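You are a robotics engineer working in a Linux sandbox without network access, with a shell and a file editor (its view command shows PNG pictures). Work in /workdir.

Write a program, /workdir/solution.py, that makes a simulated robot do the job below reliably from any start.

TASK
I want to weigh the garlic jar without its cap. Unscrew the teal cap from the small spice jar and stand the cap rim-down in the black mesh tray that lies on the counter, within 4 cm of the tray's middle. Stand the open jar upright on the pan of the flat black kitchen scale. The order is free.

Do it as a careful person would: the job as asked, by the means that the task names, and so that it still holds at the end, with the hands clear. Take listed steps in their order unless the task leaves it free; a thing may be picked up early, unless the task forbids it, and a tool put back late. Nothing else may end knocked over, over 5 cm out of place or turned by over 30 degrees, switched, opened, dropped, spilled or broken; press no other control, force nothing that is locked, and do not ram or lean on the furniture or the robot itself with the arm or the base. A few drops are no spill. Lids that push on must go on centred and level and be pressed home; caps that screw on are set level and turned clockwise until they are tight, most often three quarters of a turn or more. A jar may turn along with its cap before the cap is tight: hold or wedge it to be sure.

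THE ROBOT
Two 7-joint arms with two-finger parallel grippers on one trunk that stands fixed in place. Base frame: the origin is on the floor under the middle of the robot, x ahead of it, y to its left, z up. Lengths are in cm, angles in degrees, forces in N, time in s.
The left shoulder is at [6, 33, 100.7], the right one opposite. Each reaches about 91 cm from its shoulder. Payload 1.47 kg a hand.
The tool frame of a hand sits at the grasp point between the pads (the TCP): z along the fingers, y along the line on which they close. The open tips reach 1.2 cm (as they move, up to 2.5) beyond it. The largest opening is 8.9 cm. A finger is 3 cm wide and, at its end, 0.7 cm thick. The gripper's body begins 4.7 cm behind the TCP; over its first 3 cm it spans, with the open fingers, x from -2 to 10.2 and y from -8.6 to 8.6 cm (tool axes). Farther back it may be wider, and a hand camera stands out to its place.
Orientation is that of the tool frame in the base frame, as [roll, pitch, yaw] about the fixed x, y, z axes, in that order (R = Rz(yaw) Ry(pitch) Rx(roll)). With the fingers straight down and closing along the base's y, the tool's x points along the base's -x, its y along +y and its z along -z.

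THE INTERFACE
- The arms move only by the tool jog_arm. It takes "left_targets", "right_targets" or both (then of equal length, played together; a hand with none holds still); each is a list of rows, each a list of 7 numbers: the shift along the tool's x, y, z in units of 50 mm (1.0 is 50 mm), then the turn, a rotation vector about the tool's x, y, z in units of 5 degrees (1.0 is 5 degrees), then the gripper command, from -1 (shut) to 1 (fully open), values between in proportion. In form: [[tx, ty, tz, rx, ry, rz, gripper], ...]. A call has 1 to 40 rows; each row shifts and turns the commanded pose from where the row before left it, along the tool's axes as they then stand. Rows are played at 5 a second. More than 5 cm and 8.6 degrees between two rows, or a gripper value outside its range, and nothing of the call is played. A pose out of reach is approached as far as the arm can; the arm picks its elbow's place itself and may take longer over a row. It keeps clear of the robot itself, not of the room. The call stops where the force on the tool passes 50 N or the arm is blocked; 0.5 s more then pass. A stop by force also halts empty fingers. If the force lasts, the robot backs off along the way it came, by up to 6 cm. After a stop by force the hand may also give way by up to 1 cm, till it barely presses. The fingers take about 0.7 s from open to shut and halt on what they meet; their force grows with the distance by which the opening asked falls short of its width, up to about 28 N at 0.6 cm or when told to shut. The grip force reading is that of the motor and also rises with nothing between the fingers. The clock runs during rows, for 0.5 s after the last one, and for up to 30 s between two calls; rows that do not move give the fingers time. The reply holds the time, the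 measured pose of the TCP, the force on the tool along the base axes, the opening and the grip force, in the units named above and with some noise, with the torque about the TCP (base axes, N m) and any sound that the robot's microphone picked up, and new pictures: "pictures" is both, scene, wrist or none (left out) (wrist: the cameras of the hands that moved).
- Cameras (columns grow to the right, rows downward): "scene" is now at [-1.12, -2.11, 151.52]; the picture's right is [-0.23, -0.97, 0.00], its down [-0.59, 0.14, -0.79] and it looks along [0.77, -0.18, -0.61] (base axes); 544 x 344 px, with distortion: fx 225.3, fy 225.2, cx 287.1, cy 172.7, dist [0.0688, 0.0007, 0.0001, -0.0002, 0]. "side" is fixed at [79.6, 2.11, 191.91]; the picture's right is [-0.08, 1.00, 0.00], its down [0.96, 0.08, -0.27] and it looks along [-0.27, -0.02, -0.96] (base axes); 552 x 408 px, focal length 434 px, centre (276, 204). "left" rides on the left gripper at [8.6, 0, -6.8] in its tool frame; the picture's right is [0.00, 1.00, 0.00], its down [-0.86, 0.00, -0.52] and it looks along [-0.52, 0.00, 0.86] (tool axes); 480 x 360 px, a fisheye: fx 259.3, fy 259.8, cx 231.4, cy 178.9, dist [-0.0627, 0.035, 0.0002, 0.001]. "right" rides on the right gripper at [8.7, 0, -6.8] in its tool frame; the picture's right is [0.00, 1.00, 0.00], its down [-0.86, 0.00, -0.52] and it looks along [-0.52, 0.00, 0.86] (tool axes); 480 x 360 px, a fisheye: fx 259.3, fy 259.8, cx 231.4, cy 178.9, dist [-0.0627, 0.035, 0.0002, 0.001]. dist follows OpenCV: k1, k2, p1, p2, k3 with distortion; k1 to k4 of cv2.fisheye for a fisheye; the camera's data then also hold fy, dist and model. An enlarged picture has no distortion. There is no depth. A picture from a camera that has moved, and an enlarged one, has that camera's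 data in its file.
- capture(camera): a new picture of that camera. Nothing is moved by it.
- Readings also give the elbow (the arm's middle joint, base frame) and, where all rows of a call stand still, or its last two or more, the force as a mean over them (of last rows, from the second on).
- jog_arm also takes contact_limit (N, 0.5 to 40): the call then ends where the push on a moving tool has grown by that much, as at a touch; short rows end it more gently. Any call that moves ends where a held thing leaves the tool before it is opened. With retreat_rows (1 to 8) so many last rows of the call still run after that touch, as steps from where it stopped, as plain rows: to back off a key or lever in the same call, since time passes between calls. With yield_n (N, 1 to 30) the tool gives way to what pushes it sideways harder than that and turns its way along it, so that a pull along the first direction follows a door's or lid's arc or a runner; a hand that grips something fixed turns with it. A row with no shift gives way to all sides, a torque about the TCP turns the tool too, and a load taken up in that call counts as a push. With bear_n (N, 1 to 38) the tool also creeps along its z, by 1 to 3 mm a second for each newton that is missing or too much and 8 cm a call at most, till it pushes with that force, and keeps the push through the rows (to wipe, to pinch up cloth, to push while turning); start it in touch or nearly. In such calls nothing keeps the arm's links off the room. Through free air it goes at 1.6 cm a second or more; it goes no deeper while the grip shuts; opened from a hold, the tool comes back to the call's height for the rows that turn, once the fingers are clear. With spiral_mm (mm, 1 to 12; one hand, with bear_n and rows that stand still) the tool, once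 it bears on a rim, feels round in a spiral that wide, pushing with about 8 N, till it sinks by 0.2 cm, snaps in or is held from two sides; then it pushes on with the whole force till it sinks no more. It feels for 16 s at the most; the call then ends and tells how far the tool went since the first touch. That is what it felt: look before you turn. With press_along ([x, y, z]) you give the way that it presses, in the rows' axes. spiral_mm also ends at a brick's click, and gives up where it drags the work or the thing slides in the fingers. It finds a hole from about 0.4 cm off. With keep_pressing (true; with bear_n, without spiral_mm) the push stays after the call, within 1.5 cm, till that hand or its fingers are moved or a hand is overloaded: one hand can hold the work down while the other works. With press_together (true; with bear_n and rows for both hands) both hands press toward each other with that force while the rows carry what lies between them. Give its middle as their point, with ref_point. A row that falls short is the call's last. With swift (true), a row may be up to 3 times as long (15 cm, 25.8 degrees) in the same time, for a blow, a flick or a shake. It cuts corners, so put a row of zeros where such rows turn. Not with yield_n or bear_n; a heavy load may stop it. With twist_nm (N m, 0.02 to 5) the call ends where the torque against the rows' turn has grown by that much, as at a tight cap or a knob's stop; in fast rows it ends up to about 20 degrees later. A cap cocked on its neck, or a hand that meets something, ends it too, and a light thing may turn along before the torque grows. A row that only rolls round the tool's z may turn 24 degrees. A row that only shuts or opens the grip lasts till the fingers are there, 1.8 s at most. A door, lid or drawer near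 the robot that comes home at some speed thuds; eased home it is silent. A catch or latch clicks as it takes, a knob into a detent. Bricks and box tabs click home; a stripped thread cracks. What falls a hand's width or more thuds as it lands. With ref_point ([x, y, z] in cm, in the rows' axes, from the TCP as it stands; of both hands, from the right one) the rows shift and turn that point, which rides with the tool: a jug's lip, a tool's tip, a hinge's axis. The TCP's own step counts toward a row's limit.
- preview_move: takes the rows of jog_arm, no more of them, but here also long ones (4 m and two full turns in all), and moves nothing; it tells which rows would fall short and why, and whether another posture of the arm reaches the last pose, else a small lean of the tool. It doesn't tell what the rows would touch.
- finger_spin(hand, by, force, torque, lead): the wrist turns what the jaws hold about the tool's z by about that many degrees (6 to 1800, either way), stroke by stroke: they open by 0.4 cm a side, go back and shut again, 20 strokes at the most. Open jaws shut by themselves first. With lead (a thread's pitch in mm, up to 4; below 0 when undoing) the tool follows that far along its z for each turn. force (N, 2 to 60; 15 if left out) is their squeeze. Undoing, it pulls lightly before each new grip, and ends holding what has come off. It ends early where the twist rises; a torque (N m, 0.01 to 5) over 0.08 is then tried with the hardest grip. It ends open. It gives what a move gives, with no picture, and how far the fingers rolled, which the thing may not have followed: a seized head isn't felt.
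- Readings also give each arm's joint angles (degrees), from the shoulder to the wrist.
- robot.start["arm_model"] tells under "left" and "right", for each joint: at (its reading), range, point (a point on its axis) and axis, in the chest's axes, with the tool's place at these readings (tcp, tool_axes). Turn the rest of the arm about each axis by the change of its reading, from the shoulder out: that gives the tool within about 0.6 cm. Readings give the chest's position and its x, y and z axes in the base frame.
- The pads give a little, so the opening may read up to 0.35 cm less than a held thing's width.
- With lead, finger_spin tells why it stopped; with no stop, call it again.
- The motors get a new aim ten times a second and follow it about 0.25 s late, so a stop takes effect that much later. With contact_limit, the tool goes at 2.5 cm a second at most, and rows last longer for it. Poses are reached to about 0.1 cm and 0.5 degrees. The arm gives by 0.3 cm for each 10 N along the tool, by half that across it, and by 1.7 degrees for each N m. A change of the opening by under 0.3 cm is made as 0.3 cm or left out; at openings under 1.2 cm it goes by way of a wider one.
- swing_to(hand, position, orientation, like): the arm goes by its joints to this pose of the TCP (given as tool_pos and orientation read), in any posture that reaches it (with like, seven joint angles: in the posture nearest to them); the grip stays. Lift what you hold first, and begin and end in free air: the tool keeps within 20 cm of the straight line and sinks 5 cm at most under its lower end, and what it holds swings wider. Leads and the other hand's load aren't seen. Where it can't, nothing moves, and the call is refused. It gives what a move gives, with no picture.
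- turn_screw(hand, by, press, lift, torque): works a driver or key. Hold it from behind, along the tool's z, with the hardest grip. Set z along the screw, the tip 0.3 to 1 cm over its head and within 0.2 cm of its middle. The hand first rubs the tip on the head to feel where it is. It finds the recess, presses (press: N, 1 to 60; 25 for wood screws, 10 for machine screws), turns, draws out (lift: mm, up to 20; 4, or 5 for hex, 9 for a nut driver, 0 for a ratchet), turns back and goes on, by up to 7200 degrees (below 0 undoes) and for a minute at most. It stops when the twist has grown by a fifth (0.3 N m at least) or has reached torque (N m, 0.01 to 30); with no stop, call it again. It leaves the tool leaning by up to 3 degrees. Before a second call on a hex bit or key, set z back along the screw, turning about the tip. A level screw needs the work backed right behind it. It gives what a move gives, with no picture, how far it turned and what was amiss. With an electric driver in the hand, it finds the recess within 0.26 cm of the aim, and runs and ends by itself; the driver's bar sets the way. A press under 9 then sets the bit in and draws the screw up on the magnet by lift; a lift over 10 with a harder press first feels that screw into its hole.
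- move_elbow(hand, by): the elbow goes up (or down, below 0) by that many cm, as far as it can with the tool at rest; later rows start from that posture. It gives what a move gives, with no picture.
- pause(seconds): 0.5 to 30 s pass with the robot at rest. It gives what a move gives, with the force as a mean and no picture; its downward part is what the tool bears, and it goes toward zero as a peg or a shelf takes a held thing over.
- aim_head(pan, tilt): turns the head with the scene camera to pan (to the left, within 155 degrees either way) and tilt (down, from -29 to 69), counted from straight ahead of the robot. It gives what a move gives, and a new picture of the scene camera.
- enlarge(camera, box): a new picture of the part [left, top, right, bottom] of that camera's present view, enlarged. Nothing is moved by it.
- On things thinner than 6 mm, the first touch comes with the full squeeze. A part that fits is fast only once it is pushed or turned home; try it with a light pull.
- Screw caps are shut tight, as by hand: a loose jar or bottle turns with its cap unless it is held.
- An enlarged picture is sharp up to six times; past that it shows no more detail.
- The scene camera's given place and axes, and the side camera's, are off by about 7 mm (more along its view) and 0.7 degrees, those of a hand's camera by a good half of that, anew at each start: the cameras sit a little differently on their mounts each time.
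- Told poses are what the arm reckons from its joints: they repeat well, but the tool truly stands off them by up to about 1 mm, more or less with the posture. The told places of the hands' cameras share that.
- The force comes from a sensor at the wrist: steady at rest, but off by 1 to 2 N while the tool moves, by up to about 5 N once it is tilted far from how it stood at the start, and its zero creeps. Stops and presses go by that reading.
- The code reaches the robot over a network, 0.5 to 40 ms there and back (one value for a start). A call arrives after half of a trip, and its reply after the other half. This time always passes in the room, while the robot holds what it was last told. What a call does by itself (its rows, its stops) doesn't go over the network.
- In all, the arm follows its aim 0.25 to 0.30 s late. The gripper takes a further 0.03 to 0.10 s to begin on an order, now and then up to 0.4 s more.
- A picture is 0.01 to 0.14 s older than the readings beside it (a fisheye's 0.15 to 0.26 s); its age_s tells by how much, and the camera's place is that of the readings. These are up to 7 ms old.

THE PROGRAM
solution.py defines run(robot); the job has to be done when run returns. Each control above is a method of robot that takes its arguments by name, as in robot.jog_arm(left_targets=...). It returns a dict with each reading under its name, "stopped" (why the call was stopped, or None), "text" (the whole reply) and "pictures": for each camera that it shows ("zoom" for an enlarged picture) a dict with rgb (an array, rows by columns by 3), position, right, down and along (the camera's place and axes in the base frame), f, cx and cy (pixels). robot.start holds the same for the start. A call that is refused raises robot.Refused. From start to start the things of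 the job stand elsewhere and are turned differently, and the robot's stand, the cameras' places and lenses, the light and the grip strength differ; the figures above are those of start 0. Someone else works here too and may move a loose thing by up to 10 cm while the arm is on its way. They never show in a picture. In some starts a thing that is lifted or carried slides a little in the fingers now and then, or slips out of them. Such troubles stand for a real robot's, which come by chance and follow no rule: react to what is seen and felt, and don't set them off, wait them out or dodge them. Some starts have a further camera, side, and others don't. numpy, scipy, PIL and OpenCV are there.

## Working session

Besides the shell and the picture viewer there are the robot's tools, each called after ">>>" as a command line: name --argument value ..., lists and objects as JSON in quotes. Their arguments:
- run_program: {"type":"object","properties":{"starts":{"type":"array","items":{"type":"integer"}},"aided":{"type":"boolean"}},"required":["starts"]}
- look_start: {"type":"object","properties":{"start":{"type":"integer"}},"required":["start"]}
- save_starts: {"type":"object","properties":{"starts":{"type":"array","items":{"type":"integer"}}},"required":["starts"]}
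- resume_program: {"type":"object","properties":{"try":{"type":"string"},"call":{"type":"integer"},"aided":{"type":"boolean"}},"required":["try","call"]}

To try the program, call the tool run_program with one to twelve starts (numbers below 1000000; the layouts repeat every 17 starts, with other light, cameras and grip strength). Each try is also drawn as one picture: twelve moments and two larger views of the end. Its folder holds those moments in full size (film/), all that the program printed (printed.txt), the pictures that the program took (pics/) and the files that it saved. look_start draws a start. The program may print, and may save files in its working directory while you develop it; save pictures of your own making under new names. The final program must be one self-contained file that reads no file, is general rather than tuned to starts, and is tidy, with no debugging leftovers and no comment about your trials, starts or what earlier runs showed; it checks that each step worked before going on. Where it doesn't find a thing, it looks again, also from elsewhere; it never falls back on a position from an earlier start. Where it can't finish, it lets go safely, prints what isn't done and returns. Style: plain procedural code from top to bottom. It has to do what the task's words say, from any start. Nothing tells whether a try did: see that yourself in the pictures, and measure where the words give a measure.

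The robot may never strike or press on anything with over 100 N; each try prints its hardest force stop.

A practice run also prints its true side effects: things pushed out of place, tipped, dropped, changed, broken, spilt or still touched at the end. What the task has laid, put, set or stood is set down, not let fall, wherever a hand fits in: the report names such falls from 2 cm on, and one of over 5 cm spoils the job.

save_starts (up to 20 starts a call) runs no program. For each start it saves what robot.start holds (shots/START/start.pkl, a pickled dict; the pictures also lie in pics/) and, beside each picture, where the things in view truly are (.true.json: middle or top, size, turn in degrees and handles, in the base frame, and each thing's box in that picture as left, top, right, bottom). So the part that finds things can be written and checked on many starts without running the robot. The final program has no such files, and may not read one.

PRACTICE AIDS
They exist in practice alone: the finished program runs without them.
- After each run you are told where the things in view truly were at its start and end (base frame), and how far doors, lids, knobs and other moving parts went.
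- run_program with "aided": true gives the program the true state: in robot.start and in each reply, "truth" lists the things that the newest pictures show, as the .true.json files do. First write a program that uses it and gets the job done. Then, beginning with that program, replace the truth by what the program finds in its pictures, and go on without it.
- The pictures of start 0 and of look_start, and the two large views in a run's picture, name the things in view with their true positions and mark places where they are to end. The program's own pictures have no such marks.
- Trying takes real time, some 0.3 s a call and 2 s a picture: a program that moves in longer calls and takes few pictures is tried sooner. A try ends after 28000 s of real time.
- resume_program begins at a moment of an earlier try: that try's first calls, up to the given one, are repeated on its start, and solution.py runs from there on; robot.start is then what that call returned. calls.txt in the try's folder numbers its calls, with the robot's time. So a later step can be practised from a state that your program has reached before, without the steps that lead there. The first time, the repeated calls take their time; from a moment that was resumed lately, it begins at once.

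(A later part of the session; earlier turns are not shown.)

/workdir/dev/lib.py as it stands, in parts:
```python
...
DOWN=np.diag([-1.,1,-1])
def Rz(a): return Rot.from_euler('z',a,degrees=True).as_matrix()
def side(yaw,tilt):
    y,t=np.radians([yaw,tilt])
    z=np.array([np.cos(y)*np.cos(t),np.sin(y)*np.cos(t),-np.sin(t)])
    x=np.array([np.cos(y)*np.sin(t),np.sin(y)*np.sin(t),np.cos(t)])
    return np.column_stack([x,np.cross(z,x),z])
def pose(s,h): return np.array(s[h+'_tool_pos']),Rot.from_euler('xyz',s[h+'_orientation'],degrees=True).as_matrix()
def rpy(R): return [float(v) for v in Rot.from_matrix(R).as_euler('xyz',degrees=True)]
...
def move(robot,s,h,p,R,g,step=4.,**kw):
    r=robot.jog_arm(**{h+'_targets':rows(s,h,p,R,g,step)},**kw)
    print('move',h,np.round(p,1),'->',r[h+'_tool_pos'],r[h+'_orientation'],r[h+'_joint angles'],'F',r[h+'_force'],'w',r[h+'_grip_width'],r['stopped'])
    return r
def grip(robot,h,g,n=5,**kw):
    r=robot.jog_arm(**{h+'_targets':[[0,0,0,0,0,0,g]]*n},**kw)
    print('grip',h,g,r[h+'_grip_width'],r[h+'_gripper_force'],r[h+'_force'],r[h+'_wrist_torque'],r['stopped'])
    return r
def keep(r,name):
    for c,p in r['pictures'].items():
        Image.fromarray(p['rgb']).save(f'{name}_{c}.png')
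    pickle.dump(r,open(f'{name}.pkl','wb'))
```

View /workdir/pics/t.png

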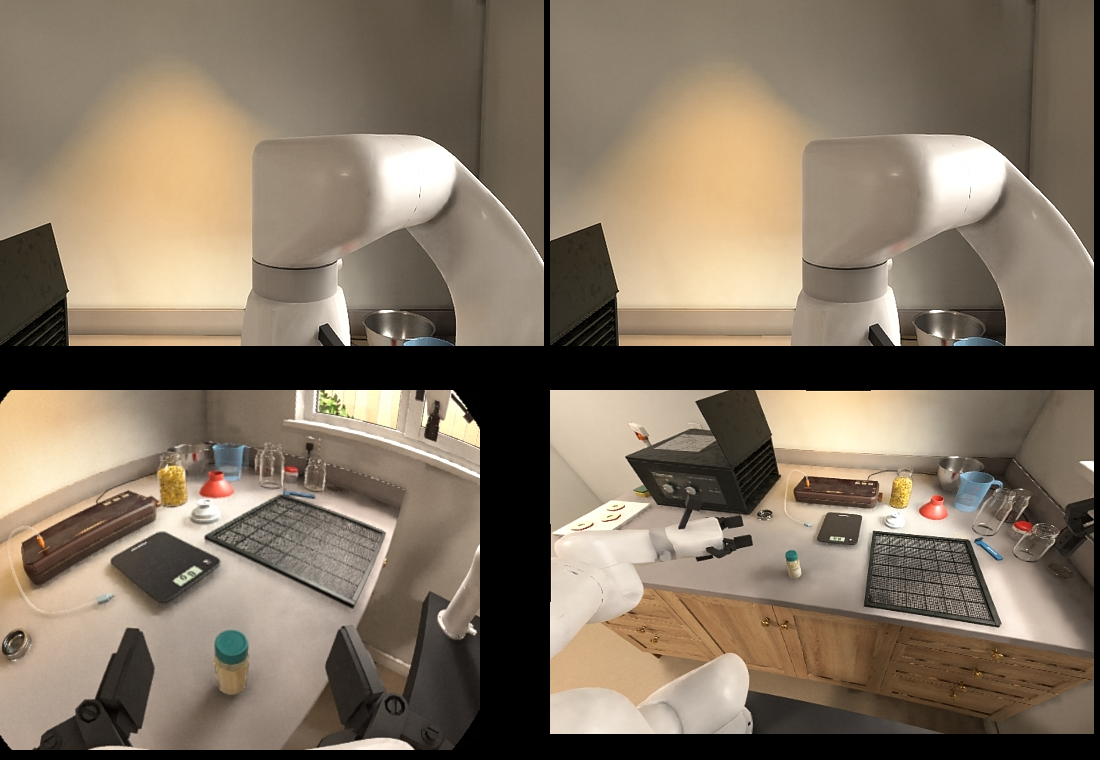

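View /workdir/runs/002_start0/film.png

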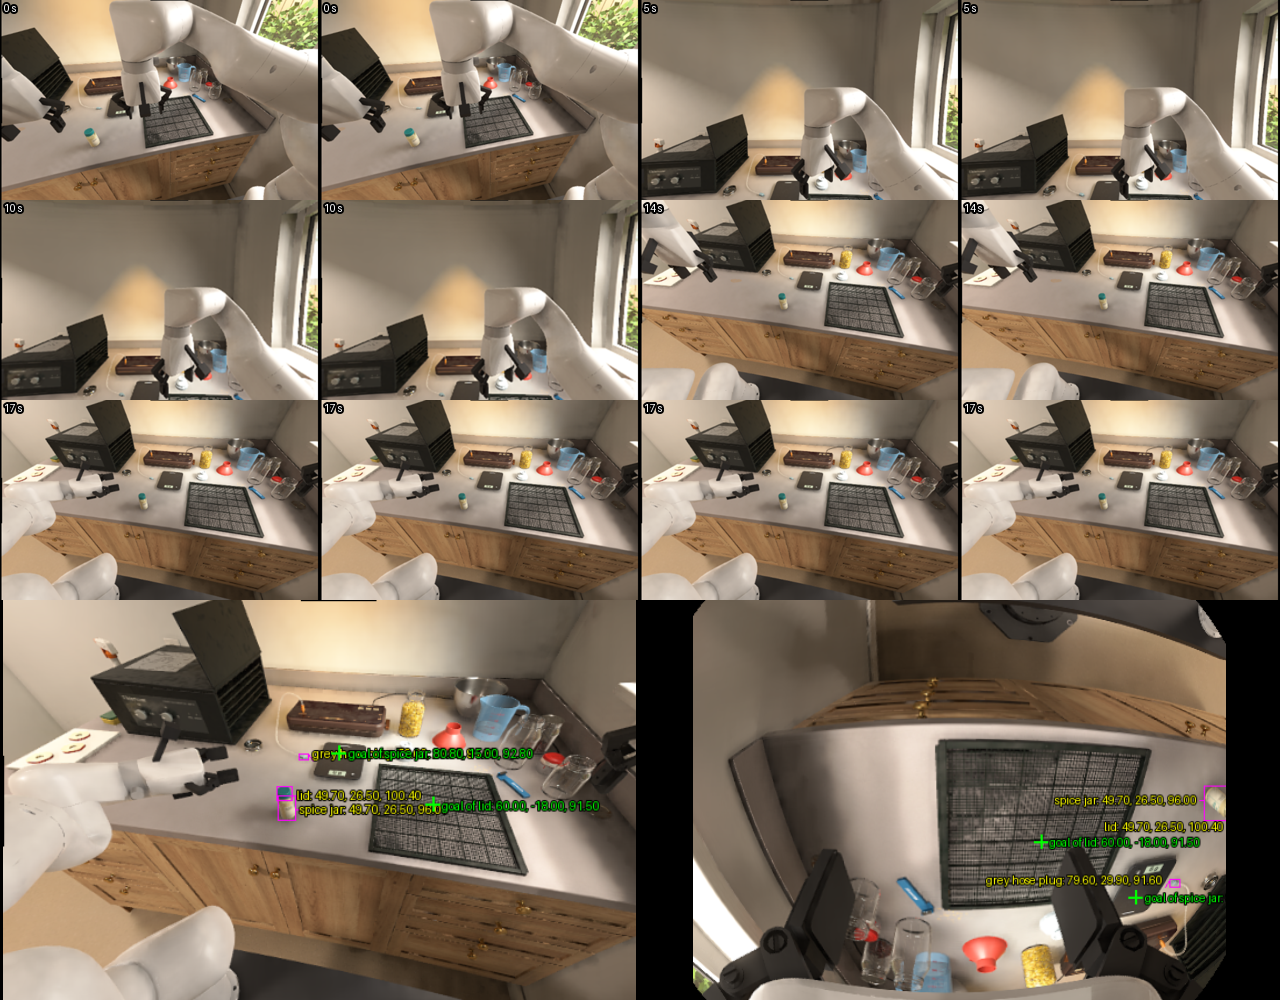

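```bash
cd /workdir; cat dev/lib.py > solution.py; cat >> solution.py <<'E'
def run(robot):
    s=robot.start
    s=move(robot,s,'right',[35,-35,125],DOWN,1)
    s=robot.swing_to(hand='left',position=[42,35,115],orientation=rpy(side(-50,7)),like=[-10,-8,0,150,110,70,-150])
    s=move(robot,s,'left',[42,-5,118],side(-90,0),-0.03)
    s=robot.aim_head(pan=0,tilt=37)
    cam=s['pictures']['scene']; print({k:v for k,v in cam.items() if k!='rgb'})
    r=robot.enlarge(camera='scene',box=[170,120,340,227]); keep(r,'a')
    R=Rot.from_euler('y',52,degrees=True).as_matrix()@side(-90,0)
    s=move(robot,s,'left',[42,-5,118],R,-0.03)
    r=robot.enlarge(camera='scene',box=[170,100,340,207]); keep(r,'b'); keep(s,'bs')
    R=Rot.from_euler('y',-38,degrees=True).as_matrix()@side(-90,0)
    s=move(robot,s,'left',[42,-5,118],R,-0.03)
    r=robot.enlarge(camera='scene',box=[170,120,340,227]); keep(r,'c'); keep(s,'cs')
    s=grip(robot,'left',1)
    r=robot.enlarge(camera='scene',box=[170,120,340,227]); keep(r,'d'); keep(s,'ds')
E
```

```text
(no output)
```

>>> run_program --starts '[0]' --aided true

```text
start 0: the program ran to its end; ended at 18 s after 11 calls; force stops 0; side effects: none; picture: runs/003_start0/film.png
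truly, at the start (base frame, cm): spice jar middle [49.7, 26.5, 96.0], turned 47.0 degrees; lid middle [49.7, 26.5, 100.4], turned 47.0 degrees; bottom drying tray top [60.0, -18.0, 91.5], turned -90.0 degrees; kitchen scale pan top [80.8, 15.0, 92.8], turned -90.0 degrees
truly, at the end (base frame, cm): spice jar middle [49.7, 26.5, 96.0], turned 47.0 degrees; lid middle [49.7, 26.5, 100.4], turned 47.0 degrees; bottom drying tray top [60.0, -18.0, 91.5], turned -90.0 degrees; kitchen scale pan top [80.8, 15.0, 92.8], turned -90.0 degrees; bottom drying tray middle [60.0, -18.3, 91.6], turned -90.0 degrees; kitchen scale tare button middle [70.4, 9.5, 92.9], slid to -0.0 (shut 0.0, open 0.2)
truly, parts that move: kitchen scale tare button slides from 0 (shut) to 2 (open) mm: -0 at the start, -0 to -0 on the way, -0 at the end
move right [ 35 -35 125] -> [34.96, -35.09, 124.97] [179.8, 0.0, -180.0] [33.9, -27.8, -21.9, 91.9, -10.8, 113.7, -170.1] F [0.1, 0.2, 0.2] w 8.9 None
move left [ 42  -5 118] -> [41.99, -4.96, 117.94] [-50.2, -89.8, 140.2] [-17.6, -17.5, 36.6, 131.4, 107.3, 79.1, -117.4] F [0.1, -0.6, 0.6] w 4.32 None
{'position': array([-8.6000e-01, -1.0000e-02,  1.5158e+02]), 'right': array([-8.e-04, -1.e+00,  0.e+00]), 'down': array([-6.032e-01,  5.000e-04, -7.976e-01]), 'along': array([ 7.976e-01, -6.000e-04, -6.032e-01]), 'f': 225.3, 'cx': 287.1, 'cy': 172.7, 'fy': 225.2, 'dist': array([ 0.0688,  0.0007,  0.0001, -0.0002,  0.    ]), 'model': 'radial', 'age_s': 0.048}
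move left [ 42  -5 118] -> [41.93, -5.09, 118.1] [89.9, -38.0, 0.0] [-16.0, -17.4, 35.4, 131.2, 107.1, 78.3, -65.0] F [0.0, -0.3, 0.4] w 4.32 None
move left [ 42  -5 118] -> [42.02, -4.96, 117.95] [-90.1, -52.1, -179.7] [-19.6, -18.3, 38.3, 131.4, 107.7, 79.4, -154.7] F [0.1, -0.5, 0.9] w 4.32 None
grip left 1 8.9 0.0 [0.1, -0.4, 0.5] [0.07, 0.0, -0.02] None
```

```bash
cd /workdir/runs/003_start0; python3 - <<'E'
import sys; sys.path.insert(0,'/workdir/dev')
from lib import *
import cv2
outs=[]
for n,ax in (('b',0),('c',1),('d',1)):
    z=pickle.load(open(n+'.pkl','rb'))['pictures']['zoom']; s=pickle.load(open(n+'s.pkl','rb'))
    p,R=pose(s,'left')
    k=25; zs=np.arange(-26,5,1/k); us=np.arange(13,-9.5,-1/k)[:int(22*k)] if ax==0 else np.arange(10,-10,-1/k)
    Z,U=np.meshgrid(zs,us)
    P=p+Z[...,None]*R[:,2]+U[...,None]*R[:,ax]-z['position']
    d=P@z['along']; u=z['cx']+z['f']*(P@z['right'])/d; v=z['cy']+z['f']*(P@z['down'])/d
    im=cv2.remap(z['rgb'],u.astype('f4'),v.astype('f4'),cv2.INTER_CUBIC)
    im=(255*(im/255.)**0.6).astype('u1')
    for a in range(-26,5,2):
        x=int((a+26)*k); cv2.line(im,(x,0),(x,im.shape[0]),(255,0,0) if a==0 else (0,160,0),1); cv2.putText(im,str(a),(x+2,12),0,.4,(255,255,0),1)
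    for a in range(-8,13,2):
        y=int((us[0]-a)*k); cv2.line(im,(0,y),(im.shape[1],y),(255,0,0) if a==0 else (0,160,0),1); cv2.putText(im,str(a),(2,y-2),0,.4,(255,255,0),1)
    outs.append(im)
M=Image.new('RGB',(1560,1060)); M.paste(Image.fromarray(outs[0]),(0,0)); M.paste(Image.fromarray(outs[1]),(0,555)); M.paste(Image.fromarray(outs[2]),(780,555)); M.save('/workdir/pics/t.png')
E
```

```text
(no output)
```

View /workdir/pics/t.png

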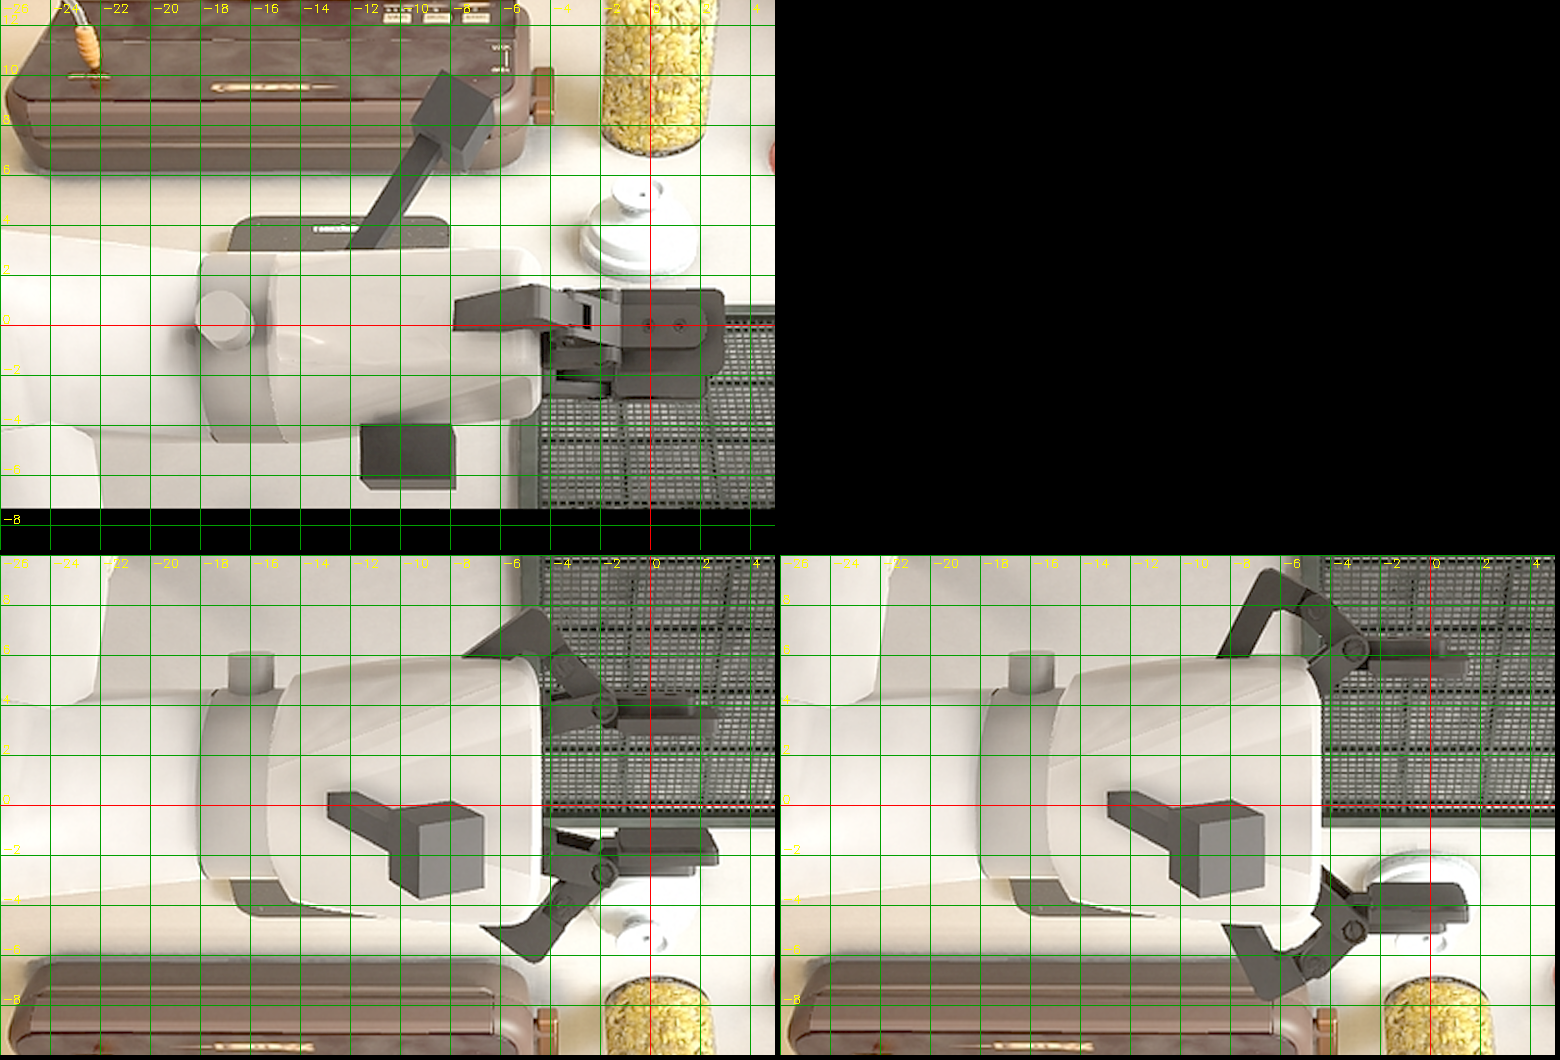

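```bash
cd /workdir; cat dev/lib.py > solution.py; cat >> solution.py <<'E'
def truth(s,n):
    for t in s.get('truth',[]):
        if t['name']==n: return t
def top(xdir): return Rz(xdir+180)@DOWN
def run(robot):
    s=robot.start
    jar=np.array(truth(s,'spice jar')['centre'])
    s=move(robot,s,'right',[35,-30,125],DOWN,1)
    s=robot.swing_to(hand='right',position=[45,-22,122],orientation=rpy(top(-70)),like=[15,0,0,85,0,85,85])
    print(s['right_joint angles'])
    s=robot.swing_to(hand='left',position=[42,35,115],orientation=rpy(side(-50,7)),like=[-10,-8,0,150,110,70,-150])
    for t in (0,6,12):
        s=move(robot,s,'left',[62,40,99],side(-30,t),1)
        s=move(robot,s,'left',[62,40,93],side(-30,t),1,step=.25,contact_limit=4)
        print(s['left_wrist_torque'],s['left_elbow'])
        s=move(robot,s,'left',[62,40,100],side(-30,t),1)
    s=move(robot,s,'left',[62,40,112],side(-30,6),1)
    R=side(-50,4); d=R[:,2]*[1,1,0]
    g=np.r_[jar[:2],96.8]-1.0*d
    s=move(robot,s,'left',g-8*d+[0,0,14],R,1,pictures='wrist'); keep(s,'l1')
    s=move(robot,s,'left',g-8*d,R,1,pictures='wrist'); keep(s,'l2')
    s=move(robot,s,'left',g,R,1,pictures='wrist',step=1.5); keep(s,'l3')
    s=grip(robot,'left',-1,6,pictures='wrist'); keep(s,'l4')
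    s=move(robot,s,'left',g+[0,0,3],R,-1,step=1)
    R=side(-70,4); d=R[:,2]*[1,1,0]
    w=np.array([52,-8,97.3])
    s=move(robot,s,'left',w-d+[0,0,2.5],R,-1,step=2,pictures='both'); keep(s,'l5'); print(s['truth'])
    s=move(robot,s,'left',w-d-[0,0,1],R,-1,step=.2,contact_limit=4,pictures='both'); keep(s,'l6'); print(s['truth'])
    cap=np.array(truth(s,'lid')['centre'])
    s=move(robot,s,'right',cap+[0,0,10],top(-115),0.6,pictures='both'); keep(s,'r1')
    s=move(robot,s,'right',cap+[0,0,10],top(-25),0.6,pictures='both'); keep(s,'r2')
    s=move(robot,s,'right',cap+[0,0,10],top(-110),0.4)
    s=move(robot,s,'right',cap+[0,0,1.8],top(-110),0.4,step=1,contact_limit=8,pictures='both'); keep(s,'r3')
    r=robot.capture(camera='left'); keep(r,'r3')
    s=grip(robot,'right',-1,6,pictures='both'); keep(s,'r4'); print(s['text'])
    s=robot.finger_spin(hand='right',by=-80,force=30,lead=-3)
    print(s['text'])
    r=robot.capture(camera='side'); keep(r,'r5'); print(r['truth'])
E
```

```text
(no output)
```

>>> run_program --starts '[0]' --aided true

```text
start 0: the program ran to its end; ended at 76 s after 28 calls; force stops 0; side effects: spice jar is still touched; picture: runs/004_start0/film.png
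truly, at the start (base frame, cm): spice jar middle [49.7, 26.5, 96.0], turned 47.0 degrees; lid middle [49.7, 26.5, 100.4], turned 47.0 degrees; bottom drying tray top [60.0, -18.0, 91.5], turned -90.0 degrees; kitchen scale pan top [80.8, 15.0, 92.8], turned -90.0 degrees
truly, at the end (base frame, cm): spice jar middle [51.9, -8.0, 96.5], turned 27.0 degrees; lid middle [51.9, -8.0, 101.0], turned 108.0 degrees; bottom drying tray top [60.0, -18.0, 91.5], turned -90.0 degrees; kitchen scale pan top [80.8, 15.0, 92.8], turned -90.0 degrees; bottom drying tray middle [60.0, -18.3, 91.6], turned -90.0 degrees; kitchen scale tare button middle [70.4, 9.5, 92.9], slid to -0.0 (shut 0.0, open 0.2); kitchen scale middle [79.0, 15.0, 91.9], turned -90.0 degrees; jar sealer adapter middle [88.0, -8.0, 93.6], turned -90.0 degrees; top right unit drawer middle [60.7, -40.5, 78.1], slid to 0.0 (shut 0.0, open 47.5); lid lifter middle [74.9, -43.3, 91.9], turned 25.0 degrees
truly, parts that move: kitchen scale tare button slides from 0 (shut) to 2 (open) mm: -0 at the start, -0 to -0 on the way, -0 at the end; sealer lid turns from 0 (shut) to 100 (open) degrees: -0 at the start, -0 to -0 on the way, -0 at the end; top right unit drawer slides from 0 (shut) to 475 (open) mm: 0 at the start, 0 to 0 on the way, 0 at the end
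ht_joint angles: [19.6, 8.7, 9.9, 96.5, -1.7, 74.8, 140.0]
right_elbow: [14.7, -28.89, 128.87]
right joints allow a turn about the tool's z of: [30.0, -320.0]
chest position: [0.01, -0.01, 100.71]
chest axes: [[1.0, 0.0, 0.0], [0.0, 1.0, 0.0], [0.0, 0.0, 1.0]]
head pan, tilt: [-13.1, 37.4]
time: 76.0
left_tool_pos: [51.57, -7.03, 97.35]
left_orientation: [-177.4, -86.1, -72.6]
left_force: [0.1, -0.2, 0.4]
left_mean force: [0.07, -0.15, 0.38]
left_wrist_torque: [0.09, 0.05, 0.0]
left_grip_width: 4.22
left_gripper_force: 28.5
left_joint angles: [0.8, 14.8, 29.2, 128.7, 128.0, 54.2, -156.0]
left_elbow: [17.88, 30.29, 127.88]
right_tool_pos: [51.92, -7.93, 102.87]
right_orientation: [-179.7, -0.3, -31.0]
right_force: [0.2, 0.1, -0.2]
right_mean force: [0.17, -0.01, -0.06]
right_wrist_torque: [-0.02, 0.03, 0.02]
right_grip_width: 5.79
right_gripper_force: 0.0
right_joint angles: [15.5, 8.6, 14.3, 96.7, -2.3, 74.6, 61.3]
right_elbow: [14.69, -29.21, 128.9]
chest position: [0.01, -0.01, 100.71]
chest axes: [[1.0, 0.0, 0.0], [0.0, 1.0, 0.0], [0.0, 0.0, 1.0]]
head pan, tilt: [-13.1, 37.4]
fingers rolled: -80.0
strokes: 3
[{'name': 'spice jar', 'centre': [51.9, -8.0, 96.5], 'size': [4.3, 4.3, 10.0], 'yaw': 27.0, 'tilt': 0, 'foot_top_z': [91.5, 101.5]}, {'name': 'lid', 'centre': [51.9, -8.0, 101.0], 'size': [3.9, 3.9, 1.8], 'yaw': 108.0, 'tilt': 0, 'foot_top_z': [100.1, 102.0]}, {'name': 'bottom drying tray', 'top': [60.0, -18.0, 91.5], 'size': [34.0, 34.0], 'yaw': -90.0}, {'name': 'kitchen scale pan', 'top': [80.8, 15.0, 92.8], 'size': [14.6, 14.0], 'yaw': -90.0}, {'name': 'bottom drying tray', 'centre': [60.0, -18.3, 91.6], 'size': [38.5, 39.2, 1.1], 'yaw': -90.0, 'tilt': 0, 'foot_top_z': [91.0, 92.1]}, {'name': 'kitchen scale tare button', 'centre': [70.4, 9.5, 92.9], 'handles':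 [[70.4, 9.5, 93.1]], 'moves': 'slides', 'axis': [0.0, 0.0, -1.0], 'now': -0.0, 'shut_open': [0.0, 0.2]}, {'name': 'kitchen scale', 'centre': [79.0, 15.0, 91.9], 'size': [17.0, 22.0, 1.8], 'yaw': -90.0, 'tilt': 0, 'foot_top_z': [91.0, 92.8]}, {'name': 'jar sealer adapter', 'centre': [88.0, -8.0, 93.6], 'size': [9.0, 9.0, 5.2], 'yaw': -90.0, 'tilt': 0, 'foot_top_z': [91.0, 96.2]}, {'name': 'top right unit drawer', 'centre': [60.7, -40.5, 78.1], 'handles': [[37.6, -40.5, 79.8]], 'moves': 'slides', 'axis': [-1.0, 0.0, 0.0], 'now': 0.0, 'shut_open': [0.0, 47.5]}, {'name': 'lid lifter', 'centre': [74.9, -43.3, 91.9], 'size': [11.8, 3.2, 1.8], 'yaw': 25.0, 'tilt': 0, 'foot_top_z': [91.0, 92.8]}]
```

```bash
cd /workdir/runs/004_start0; cut -c1-260 printed.txt | grep -v "^\[{" | head -50; cat > /workdir/dev/mont.py <<'E'
import sys
from PIL import Image, ImageDraw
n=int(sys.argv[1]); sc=float(sys.argv[2]); fs=sys.argv[3:]
ims=[Image.open(f).convert('RGB') for f in fs]
ims=[i.resize((int(i.width*sc),int(i.height*sc)),Image.LANCZOS) for i in ims]
W=max(i.width for i in ims);H=max(i.height for i in ims)
M=Image.new('RGB',(W*n,H*((len(ims)+n-1)//n)))
for k,i in enumerate(ims):
    ImageDraw.Draw(i).text((3,3),fs[k][-28:],fill=(255,255,0)); M.paste(i,((k%n)*W,(k//n)*H))
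M.save('/workdir/pics/t.png')
E
python3 /workdir/dev/mont.py 3 0.9 l1_left.png l2_left.png l4_left.png l6_left.png r1_right.png r2_right.png r3_right.png r3_left.png r5_side.png
```

```text
move right [ 35 -30 125] -> [35.04, -30.04, 124.99] [179.9, 0.0, 180.0] [34.6, -26.1, -17.0, 91.9, -7.9, 112.9, -163.9] F [0.3, -0.2, 0.3] w 8.9 None
[12.3, -6.6, 3.1, 81.8, 0.4, 104.9, 85.2]
move left [62 40 99] -> [62.08, 39.89, 99.01] [-26.2, -90.0, 175.9] [-33.1, 9.7, 7.4, 134.4, 118.0, 69.8, -149.3] F [-0.3, -0.5, 0.2] w 8.9 None
move left [62 40 93] -> [62.04, 39.88, 96.54] [-18.2, -90.0, 168.2] [-32.9, 13.2, 7.0, 134.4, 118.9, 71.2, -152.7] F [0.4, -0.5, 0.8] w 8.9 stopped in row 13 (left hand): the force on the tool changed by as much as was asked; the commanded pose now lies on the
[0.06, 0.1, 0.01] [16.2, 38.91, 127.99]
move left [ 62  40 100] -> [62.04, 39.95, 99.97] [-83.4, -90.0, -126.4] [-32.6, 8.2, 7.0, 134.6, 118.1, 69.3, -148.3] F [0.1, -0.5, 0.5] w 8.9 None
move left [62 40 99] -> [62.03, 40.04, 99.02] [-179.9, -84.2, -30.4] [-31.7, 7.0, 7.1, 133.5, 114.4, 63.2, -144.8] F [-0.1, -1.0, 0.8] w 8.9 None
move left [62 40 93] -> [61.97, 40.07, 95.68] [-179.6, -84.2, -30.2] [-31.6, 11.4, 6.7, 133.8, 116.4, 64.7, -149.7] F [-0.1, -0.7, 0.6] w 8.9 stopped in row 16 (left hand): the force on the tool changed by as much as was asked; the commanded pose now lies on t
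[0.05, 0.06, 0.08] [15.61, 38.2, 128.39]
move left [ 62  40 100] -> [61.92, 39.98, 99.98] [178.4, -83.7, -28.7] [-31.1, 5.3, 6.7, 133.6, 113.6, 62.2, -142.8] F [0.2, -0.7, 0.5] w 8.9 None
move left [62 40 99] -> [62.06, 40.07, 99.06] [-178.6, -78.0, -31.5] [-30.0, 4.5, 7.2, 132.4, 110.1, 55.8, -139.5] F [-0.3, -0.5, 0.4] w 8.9 None
move left [62 40 93] -> [62.06, 40.01, 94.73] [-178.6, -78.0, -31.4] [-29.8, 10.2, 6.8, 132.7, 113.1, 57.7, -146.2] F [0.0, -0.5, 1.0] w 8.9 stopped in row 19 (left hand): the force on the tool changed by as much as was asked; the commanded pose now lies on th
[0.1, 0.13, 0.04] [15.3, 37.59, 128.59]
move left [ 62  40 100] -> [61.93, 40.08, 99.96] [179.0, -78.0, -29.0] [-29.5, 3.3, 6.7, 132.4, 109.4, 55.6, -137.6] F [-0.2, -0.7, 0.5] w 8.9 None
move left [ 62  40 112] -> [62.06, 40.01, 112.04] [177.6, -84.0, -27.5] [-29.1, -7.0, 5.7, 128.8, 106.2, 56.3, -124.3] F [-0.1, -0.8, 0.3] w 8.9 None
move left [ 43.9  33.4 110.8] -> [43.9, 33.36, 110.71] [-174.9, -86.0, -54.9] [-34.4, -30.2, -5.0, 153.1, 85.3, 85.3, -123.2] F [-0.1, -0.3, 0.4] w 8.9 None
move left [43.9 33.4 96.8] -> [43.94, 33.35, 96.79] [178.8, -86.1, -48.8] [-32.7, -7.9, -7.4, 157.1, 87.5, 85.8, -149.1] F [0.4, -0.9, 0.6] w 8.9 None
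move left [49.1 27.3 96.8] -> [49.03, 27.21, 96.82] [178.2, -86.0, -48.2] [-23.9, -5.8, 1.2, 154.6, 102.9, 77.8, -149.5] F [-0.2, -0.6, 0.1] w 8.9 None
grip left -1 4.22 27.9 [-0.2, -0.7, 0.3] [0.01, 0.04, 0.04] None
move left [49.1 27.3 99.8] -> [49.09, 27.29, 99.78] [178.1, -85.9, -48.1] [-23.7, -11.3, 1.2, 154.6, 101.9, 76.5, -143.9] F [0.2, -0.5, -1.0] w 4.22 None
move left [51.7 -7.1 99.8] -> [51.58, -7.11, 99.69] [-177.3, -85.9, -72.7] [3.8, 11.0, 26.4, 128.6, 127.5, 53.2, -151.9] F [0.3, -0.4, -1.0] w 4.22 None
move left [51.7 -7.1 96.3] -> [51.58, -7.05, 97.35] [-177.3, -86.1, -72.7] [0.7, 14.8, 29.2, 128.7, 128.0, 54.3, -156.1] F [0.8, -0.6, 0.1] w 4.22 stopped in row 15 (left hand): the force on the tool changed by as much as was asked; the commanded pose now lies
move right [ 51.9  -8.  111. ] -> [51.95, -7.98, 111.11] [-180.0, -0.1, -115.0] [19.4, 10.4, 10.6, 80.7, -1.9, 89.1, 144.9] F [0.2, 0.5, 0.4] w 7.07 None
move right [ 51.9  -8.  111. ] -> [51.97, -7.98, 110.89] [180.0, 0.1, -24.7] [14.3, 10.5, 16.4, 81.1, -2.8, 88.8, 55.2] F [0.1, 0.1, -0.3] w 7.07 None
move right [ 51.9  -8.  111. ] -> [51.83, -8.06, 111.05] [-179.9, 0.1, -110.3] [19.8, 9.8, 10.1, 81.6, -1.7, 88.6, 140.0] F [0.0, -0.1, -0.3] w 6.21 None
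move right [ 51.9  -8.  102.8] -> [51.85, -8.01, 102.73] [-179.9, 0.0, -110.2] [19.6, 8.6, 9.9, 96.7, -1.6, 74.7, 139.9] F [0.0, -0.1, -0.1] w 6.21 None
grip right -1 3.87 28.2 [-0.5, -2.0, 2.4] [-0.02, 0.04, 0.01] None
time: 60.6
left_tool_pos: [51.58, -7.0, 97.35]
left_orientation: [-178.7, -86.2, -71.3]
left_force: [0.8, 0.5, 0.2]
left_mean force: [0.39, 0.14, 0.25]
left_wrist_torque: [0.0, 0.07, -0.04]
left_grip_width: 4.22
left_gripper_force: 27.9
left_joint angles: [0.7, 14.8, 29.1, 128.8, 128.0, 54.4, -156.0]
left_elbow: [17.88, 30.29, 127.88]
right_tool_pos: [51.92, -7.96, 102.77]
right_orientation: [-179.8, 0.0, -110.2]
right_force: [-0.5, -2.0, 2.4]
right_mean force: [-0.2, -1.37, 1.64]
right_wrist_torque: [-0.02, 0.04, 0.01]
right_grip_width: 3.87
right_gripper_force: 28.2
right_joint angles: [19.6, 8.7, 9.9, 96.5, -1.7, 74.8, 140.0]
right_elbow: [14.7, -28.89, 128.87]
right joints allow a turn about the tool's z of: [30.0, -320.0]
chest position: [0.01, -0.01, 100.71]
chest axes: [[1.0, 0.0, 0.0], [0.0, 1.0, 0.0], [0.0, 0.0, 1.0]]
head pan, tilt: [-13.1, 37.4]
```

View /workdir/pics/t.png

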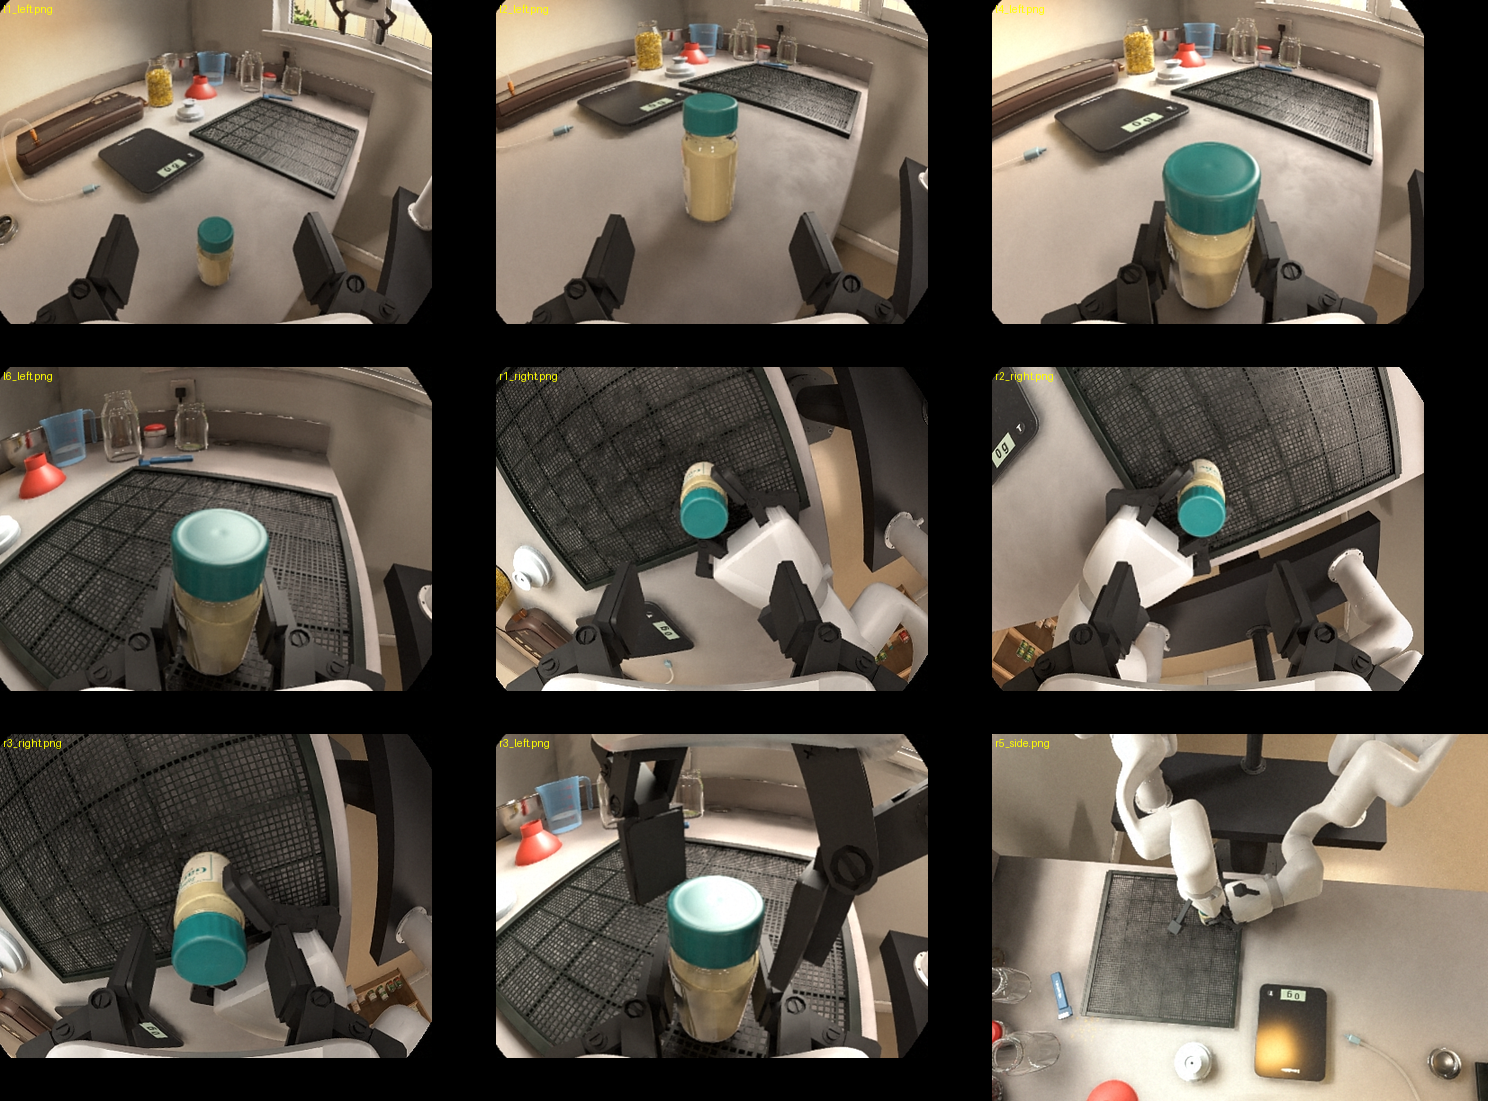

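```bash
cd /workdir; tail -5 runs/004_start0/calls.txt; grep "stopped in row 15" runs/004_start0/printed.txt; cat dev/lib.py > solution.py; cat >> solution.py <<'E'
def truth(s,n):
    for t in s.get('truth',[]):
        if t['name']==n: return t
def top(xdir): return Rz(xdir+180)@DOWN
def show(robot,s):
    t=robot.capture(camera='right'); l=truth(t,'lid'); j=truth(t,'spice jar')
    print('  t',s['time'],s['right_tool_pos'],s['right_orientation'][2],'F',s['right_force'],'T',s['right_wrist_torque'],'w',s['right_grip_width'],'LF',s['left_force'],s['stopped'],'lid',l['centre'],l['yaw'],'jar',j['centre'],j['yaw'])
def run(robot):
    s=robot.start
    for k in range(8):
        for i in range(4 if k==0 else 1):
            n=2 if k==0 else 8
            s=robot.jog_arm(right_targets=[[0,0,-0.3*10/360/5,0,0,-2,-1]]*n); show(robot,s)
        s=robot.jog_arm(right_targets=[[0,0,-0.02,0,0,0,-1]]*3+[[0,0,0,0,0,0,-1]]*3); print('pull'); show(robot,s)
        if abs(s['right_force'][2])<2.5: break
        s=robot.jog_arm(right_targets=[[0,0,0.06,0,0,0,-1]]+[[0,0,0,0,0,0,0.2]]*3+[[0,0,0,0,0,4,0.2]]*4+[[0,0,0,0,0,0,-1]]*4); print('regrip'); show(robot,s)
    s=robot.jog_arm(right_targets=[[0,0,-0.1,0,0,0,-1]]*4,pictures='both'); show(robot,s); keep(s,'a')
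    keep(robot.capture(camera='left'),'a')
E
```

```text
24 58.1 s jog_arm
25 58.3 s capture
26 60.6 s jog_arm
27 76.0 s finger_spin
28 76.0 s capture
move left [51.7 -7.1 96.3] -> [51.58, -7.05, 97.35] [-177.3, -86.1, -72.7] [0.7, 14.8, 29.2, 128.7, 128.0, 54.3, -156.1] F [0.8, -0.6, 0.1] w 4.22 stopped in row 15 (left hand): the force on the tool changed by as much as was asked; the commanded pose now lies on the row's line, as far along as the tool got
```

>>> resume_program --try "004_start0" --call 26 --aided true

```text
start 0: the program ran to its end; ended at 91 s after 31 calls; force stops 0; side effects: spice jar is still touched; spice jar/cap is still touched; picture: runs/005_start0/film.png
truly, at the start (base frame, cm): spice jar middle [49.7, 26.5, 96.0], turned 47.0 degrees; lid middle [49.7, 26.5, 100.4], turned 47.0 degrees; bottom drying tray top [60.0, -18.0, 91.5], turned -90.0 degrees; kitchen scale pan top [80.8, 15.0, 92.8], turned -90.0 degrees
truly, at the end (base frame, cm): spice jar middle [51.9, -8.0, 96.5], turned 27.0 degrees; lid middle [51.9, -8.0, 103.6], turned -13.0 degrees; bottom drying tray top [60.0, -18.0, 91.5], turned -90.0 degrees; kitchen scale pan top [80.8, 15.0, 92.8], turned -90.0 degrees; bottom drying tray middle [60.0, -18.3, 91.6], turned -90.0 degrees; kitchen scale tare button middle [70.4, 9.5, 92.9], slid to -0.0 (shut 0.0, open 0.2); kitchen scale middle [79.0, 15.0, 91.9], turned -90.0 degrees; jar sealer adapter middle [88.0, -8.0, 93.6], turned -90.0 degrees; top right unit drawer middle [60.7, -40.5, 78.1], slid to 0.0 (shut 0.0, open 47.5); lid lifter middle [74.9, -43.3, 91.9], turned 25.0 degrees
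truly, parts that move: kitchen scale tare button slides from 0 (shut) to 2 (open) mm: -0 at the start, -0 to -0 on the way, -0 at the end; sealer lid turns from 0 (shut) to 100 (open) degrees: -0 at the start, -0 to -0 on the way, -0 at the end; top right unit drawer slides from 0 (shut) to 475 (open) mm: 0 at the start, 0 to 0 on the way, 0 at the end
 w 3.87 LF [-0.1, 0.4, 0.6] None lid [51.9, -7.9, 101.0] 47.0 jar [51.9, -7.9, 96.5] 27.0
  t 62.6 [51.88, -7.99, 102.84] -69.8 F [2.1, -0.9, 2.1] T [-0.01, -0.03, -0.01] w 3.87 LF [-0.8, 0.4, 0.3] None lid [51.9, -8.0, 101.0] 67.0 jar [51.9, -8.0, 96.5] 27.0
  t 63.5 [51.91, -7.98, 102.86] -50.0 F [1.1, -1.0, 2.7] T [-0.03, 0.0, -0.03] w 3.87 LF [-1.2, 0.4, 0.6] None lid [51.9, -7.9, 101.0] 87.0 jar [51.9, -7.9, 96.5] 27.0
  t 64.5 [51.93, -7.97, 102.88] -29.9 F [1.4, -0.4, 2.7] T [-0.01, -0.04, -0.04] w 3.87 LF [-1.6, 0.3, 0.7] None lid [51.9, -8.0, 101.0] 107.0 jar [51.9, -7.9, 96.5] 27.0
pull
  t 66.3 [51.9, -7.97, 102.95] -30.0 F [2.2, -0.2, -3.5] T [0.0, -0.08, 0.02] w 3.87 LF [-1.9, -0.2, 2.6] None lid [51.9, -8.0, 101.1] 107.0 jar [51.9, -8.0, 96.6] 27.0
regrip
  t 70.0 [51.91, -7.94, 102.81] -110.2 F [0.6, -0.3, -0.1] T [0.02, 0.04, -0.01] w 3.9 LF [-0.4, -0.4, 0.6] None lid [51.9, -8.0, 101.0] 107.0 jar [51.9, -8.0, 96.5] 27.0
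  t 72.2 [51.9, -7.93, 102.91] -30.1 F [-0.1, -0.3, 0.2] T [-0.01, 0.01, -0.02] w 3.9 LF [0.1, -0.2, 0.4] None lid [51.9, -8.0, 101.1] -173.0 jar [51.9, -8.0, 96.5] 27.0
pull
  t 74.0 [51.9, -7.97, 103.01] -30.2 F [0.6, 0.1, -4.2] T [-0.04, -0.01, 0.0] w 3.9 LF [-0.2, -0.3, 3.3] None lid [51.9, -8.0, 101.2] -173.0 jar [52.0, -8.0, 96.6] 27.0
regrip
  t 78.0 [51.92, -7.95, 102.9] -110.2 F [0.1, -0.2, -0.5] T [0.01, 0.0, 0.01] w 3.9 LF [-0.3, -0.4, 0.5] None lid [51.9, -8.0, 101.1] -173.0 jar [51.9, -8.0, 96.5] 27.0
  t 80.2 [51.94, -7.94, 102.97] -30.0 F [1.0, 0.0, -0.1] T [-0.06, -0.18, -0.01] w 3.9 LF [-1.1, -0.3, 0.9] None lid [51.9, -8.0, 101.2] -93.0 jar [51.9, -8.0, 96.5] 27.0
pull
  t 81.9 [51.92, -7.95, 103.12] -30.2 F [2.5, -0.6, -4.8] T [-0.05, -0.2, 0.01] w 3.9 LF [-2.5, -0.2, 3.6] None lid [51.9, -8.0, 101.4] -93.0 jar [51.9, -8.0, 96.6] 27.0
regrip
  t 85.9 [51.92, -7.96, 103.0] -110.2 F [0.5, 0.0, 0.0] T [-0.01, 0.02, 0.02] w 3.87 LF [-0.9, -0.4, 0.1] None lid [51.9, -8.0, 101.2] -93.0 jar [51.9, -8.0, 96.5] 27.0
  t 88.1 [51.89, -7.95, 103.04] -30.2 F [0.2, -0.3, 0.0] T [0.02, 0.01, 0.0] w 3.87 LF [-0.3, -0.1, 0.1] None lid [51.9, -8.0, 101.3] -13.0 jar [51.9, -8.0, 96.5] 27.0
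pull
  t 89.8 [51.9, -7.95, 103.35] -30.1 F [0.1, -0.3, -0.4] T [0.02, 0.03, 0.0] w 3.87 LF [0.0, -0.1, 0.2] None lid [51.9, -8.0, 101.6] -13.0 jar [51.9, -8.0, 96.5] 27.0
  t 91.2 [51.85, -8.0, 105.36] -30.1 F [0.0, -0.2, -0.3] T [0.02, 0.0, 0.01] w 3.87 LF [0.1, -0.1, 0.2] None lid [51.9, -8.0, 103.6] -13.0 jar [51.9, -8.0, 96.5] 27.0
```

```bash
cd /workdir/runs/005_start0; head -2 printed.txt | cut -c1-250;  python3 /workdir/dev/mont.py 3 1 a_left.png a_right.png a_scene.png
```

```text
  t 61.6 [51.9, -7.97, 102.81] -90.3 F [0.5, -1.0, 2.6] T [0.0, 0.04, -0.15] w 3.87 LF [-0.1, 0.4, 0.6] None lid [51.9, -7.9, 101.0] 47.0 jar [51.9, -7.9, 96.5] 27.0
  t 62.6 [51.88, -7.99, 102.84] -69.8 F [2.1, -0.9, 2.1] T [-0.01, -0.03, -0.01] w 3.87 LF [-0.8, 0.4, 0.3] None lid [51.9, -8.0, 101.0] 67.0 jar [51.9, -8.0, 96.5] 27.0
```

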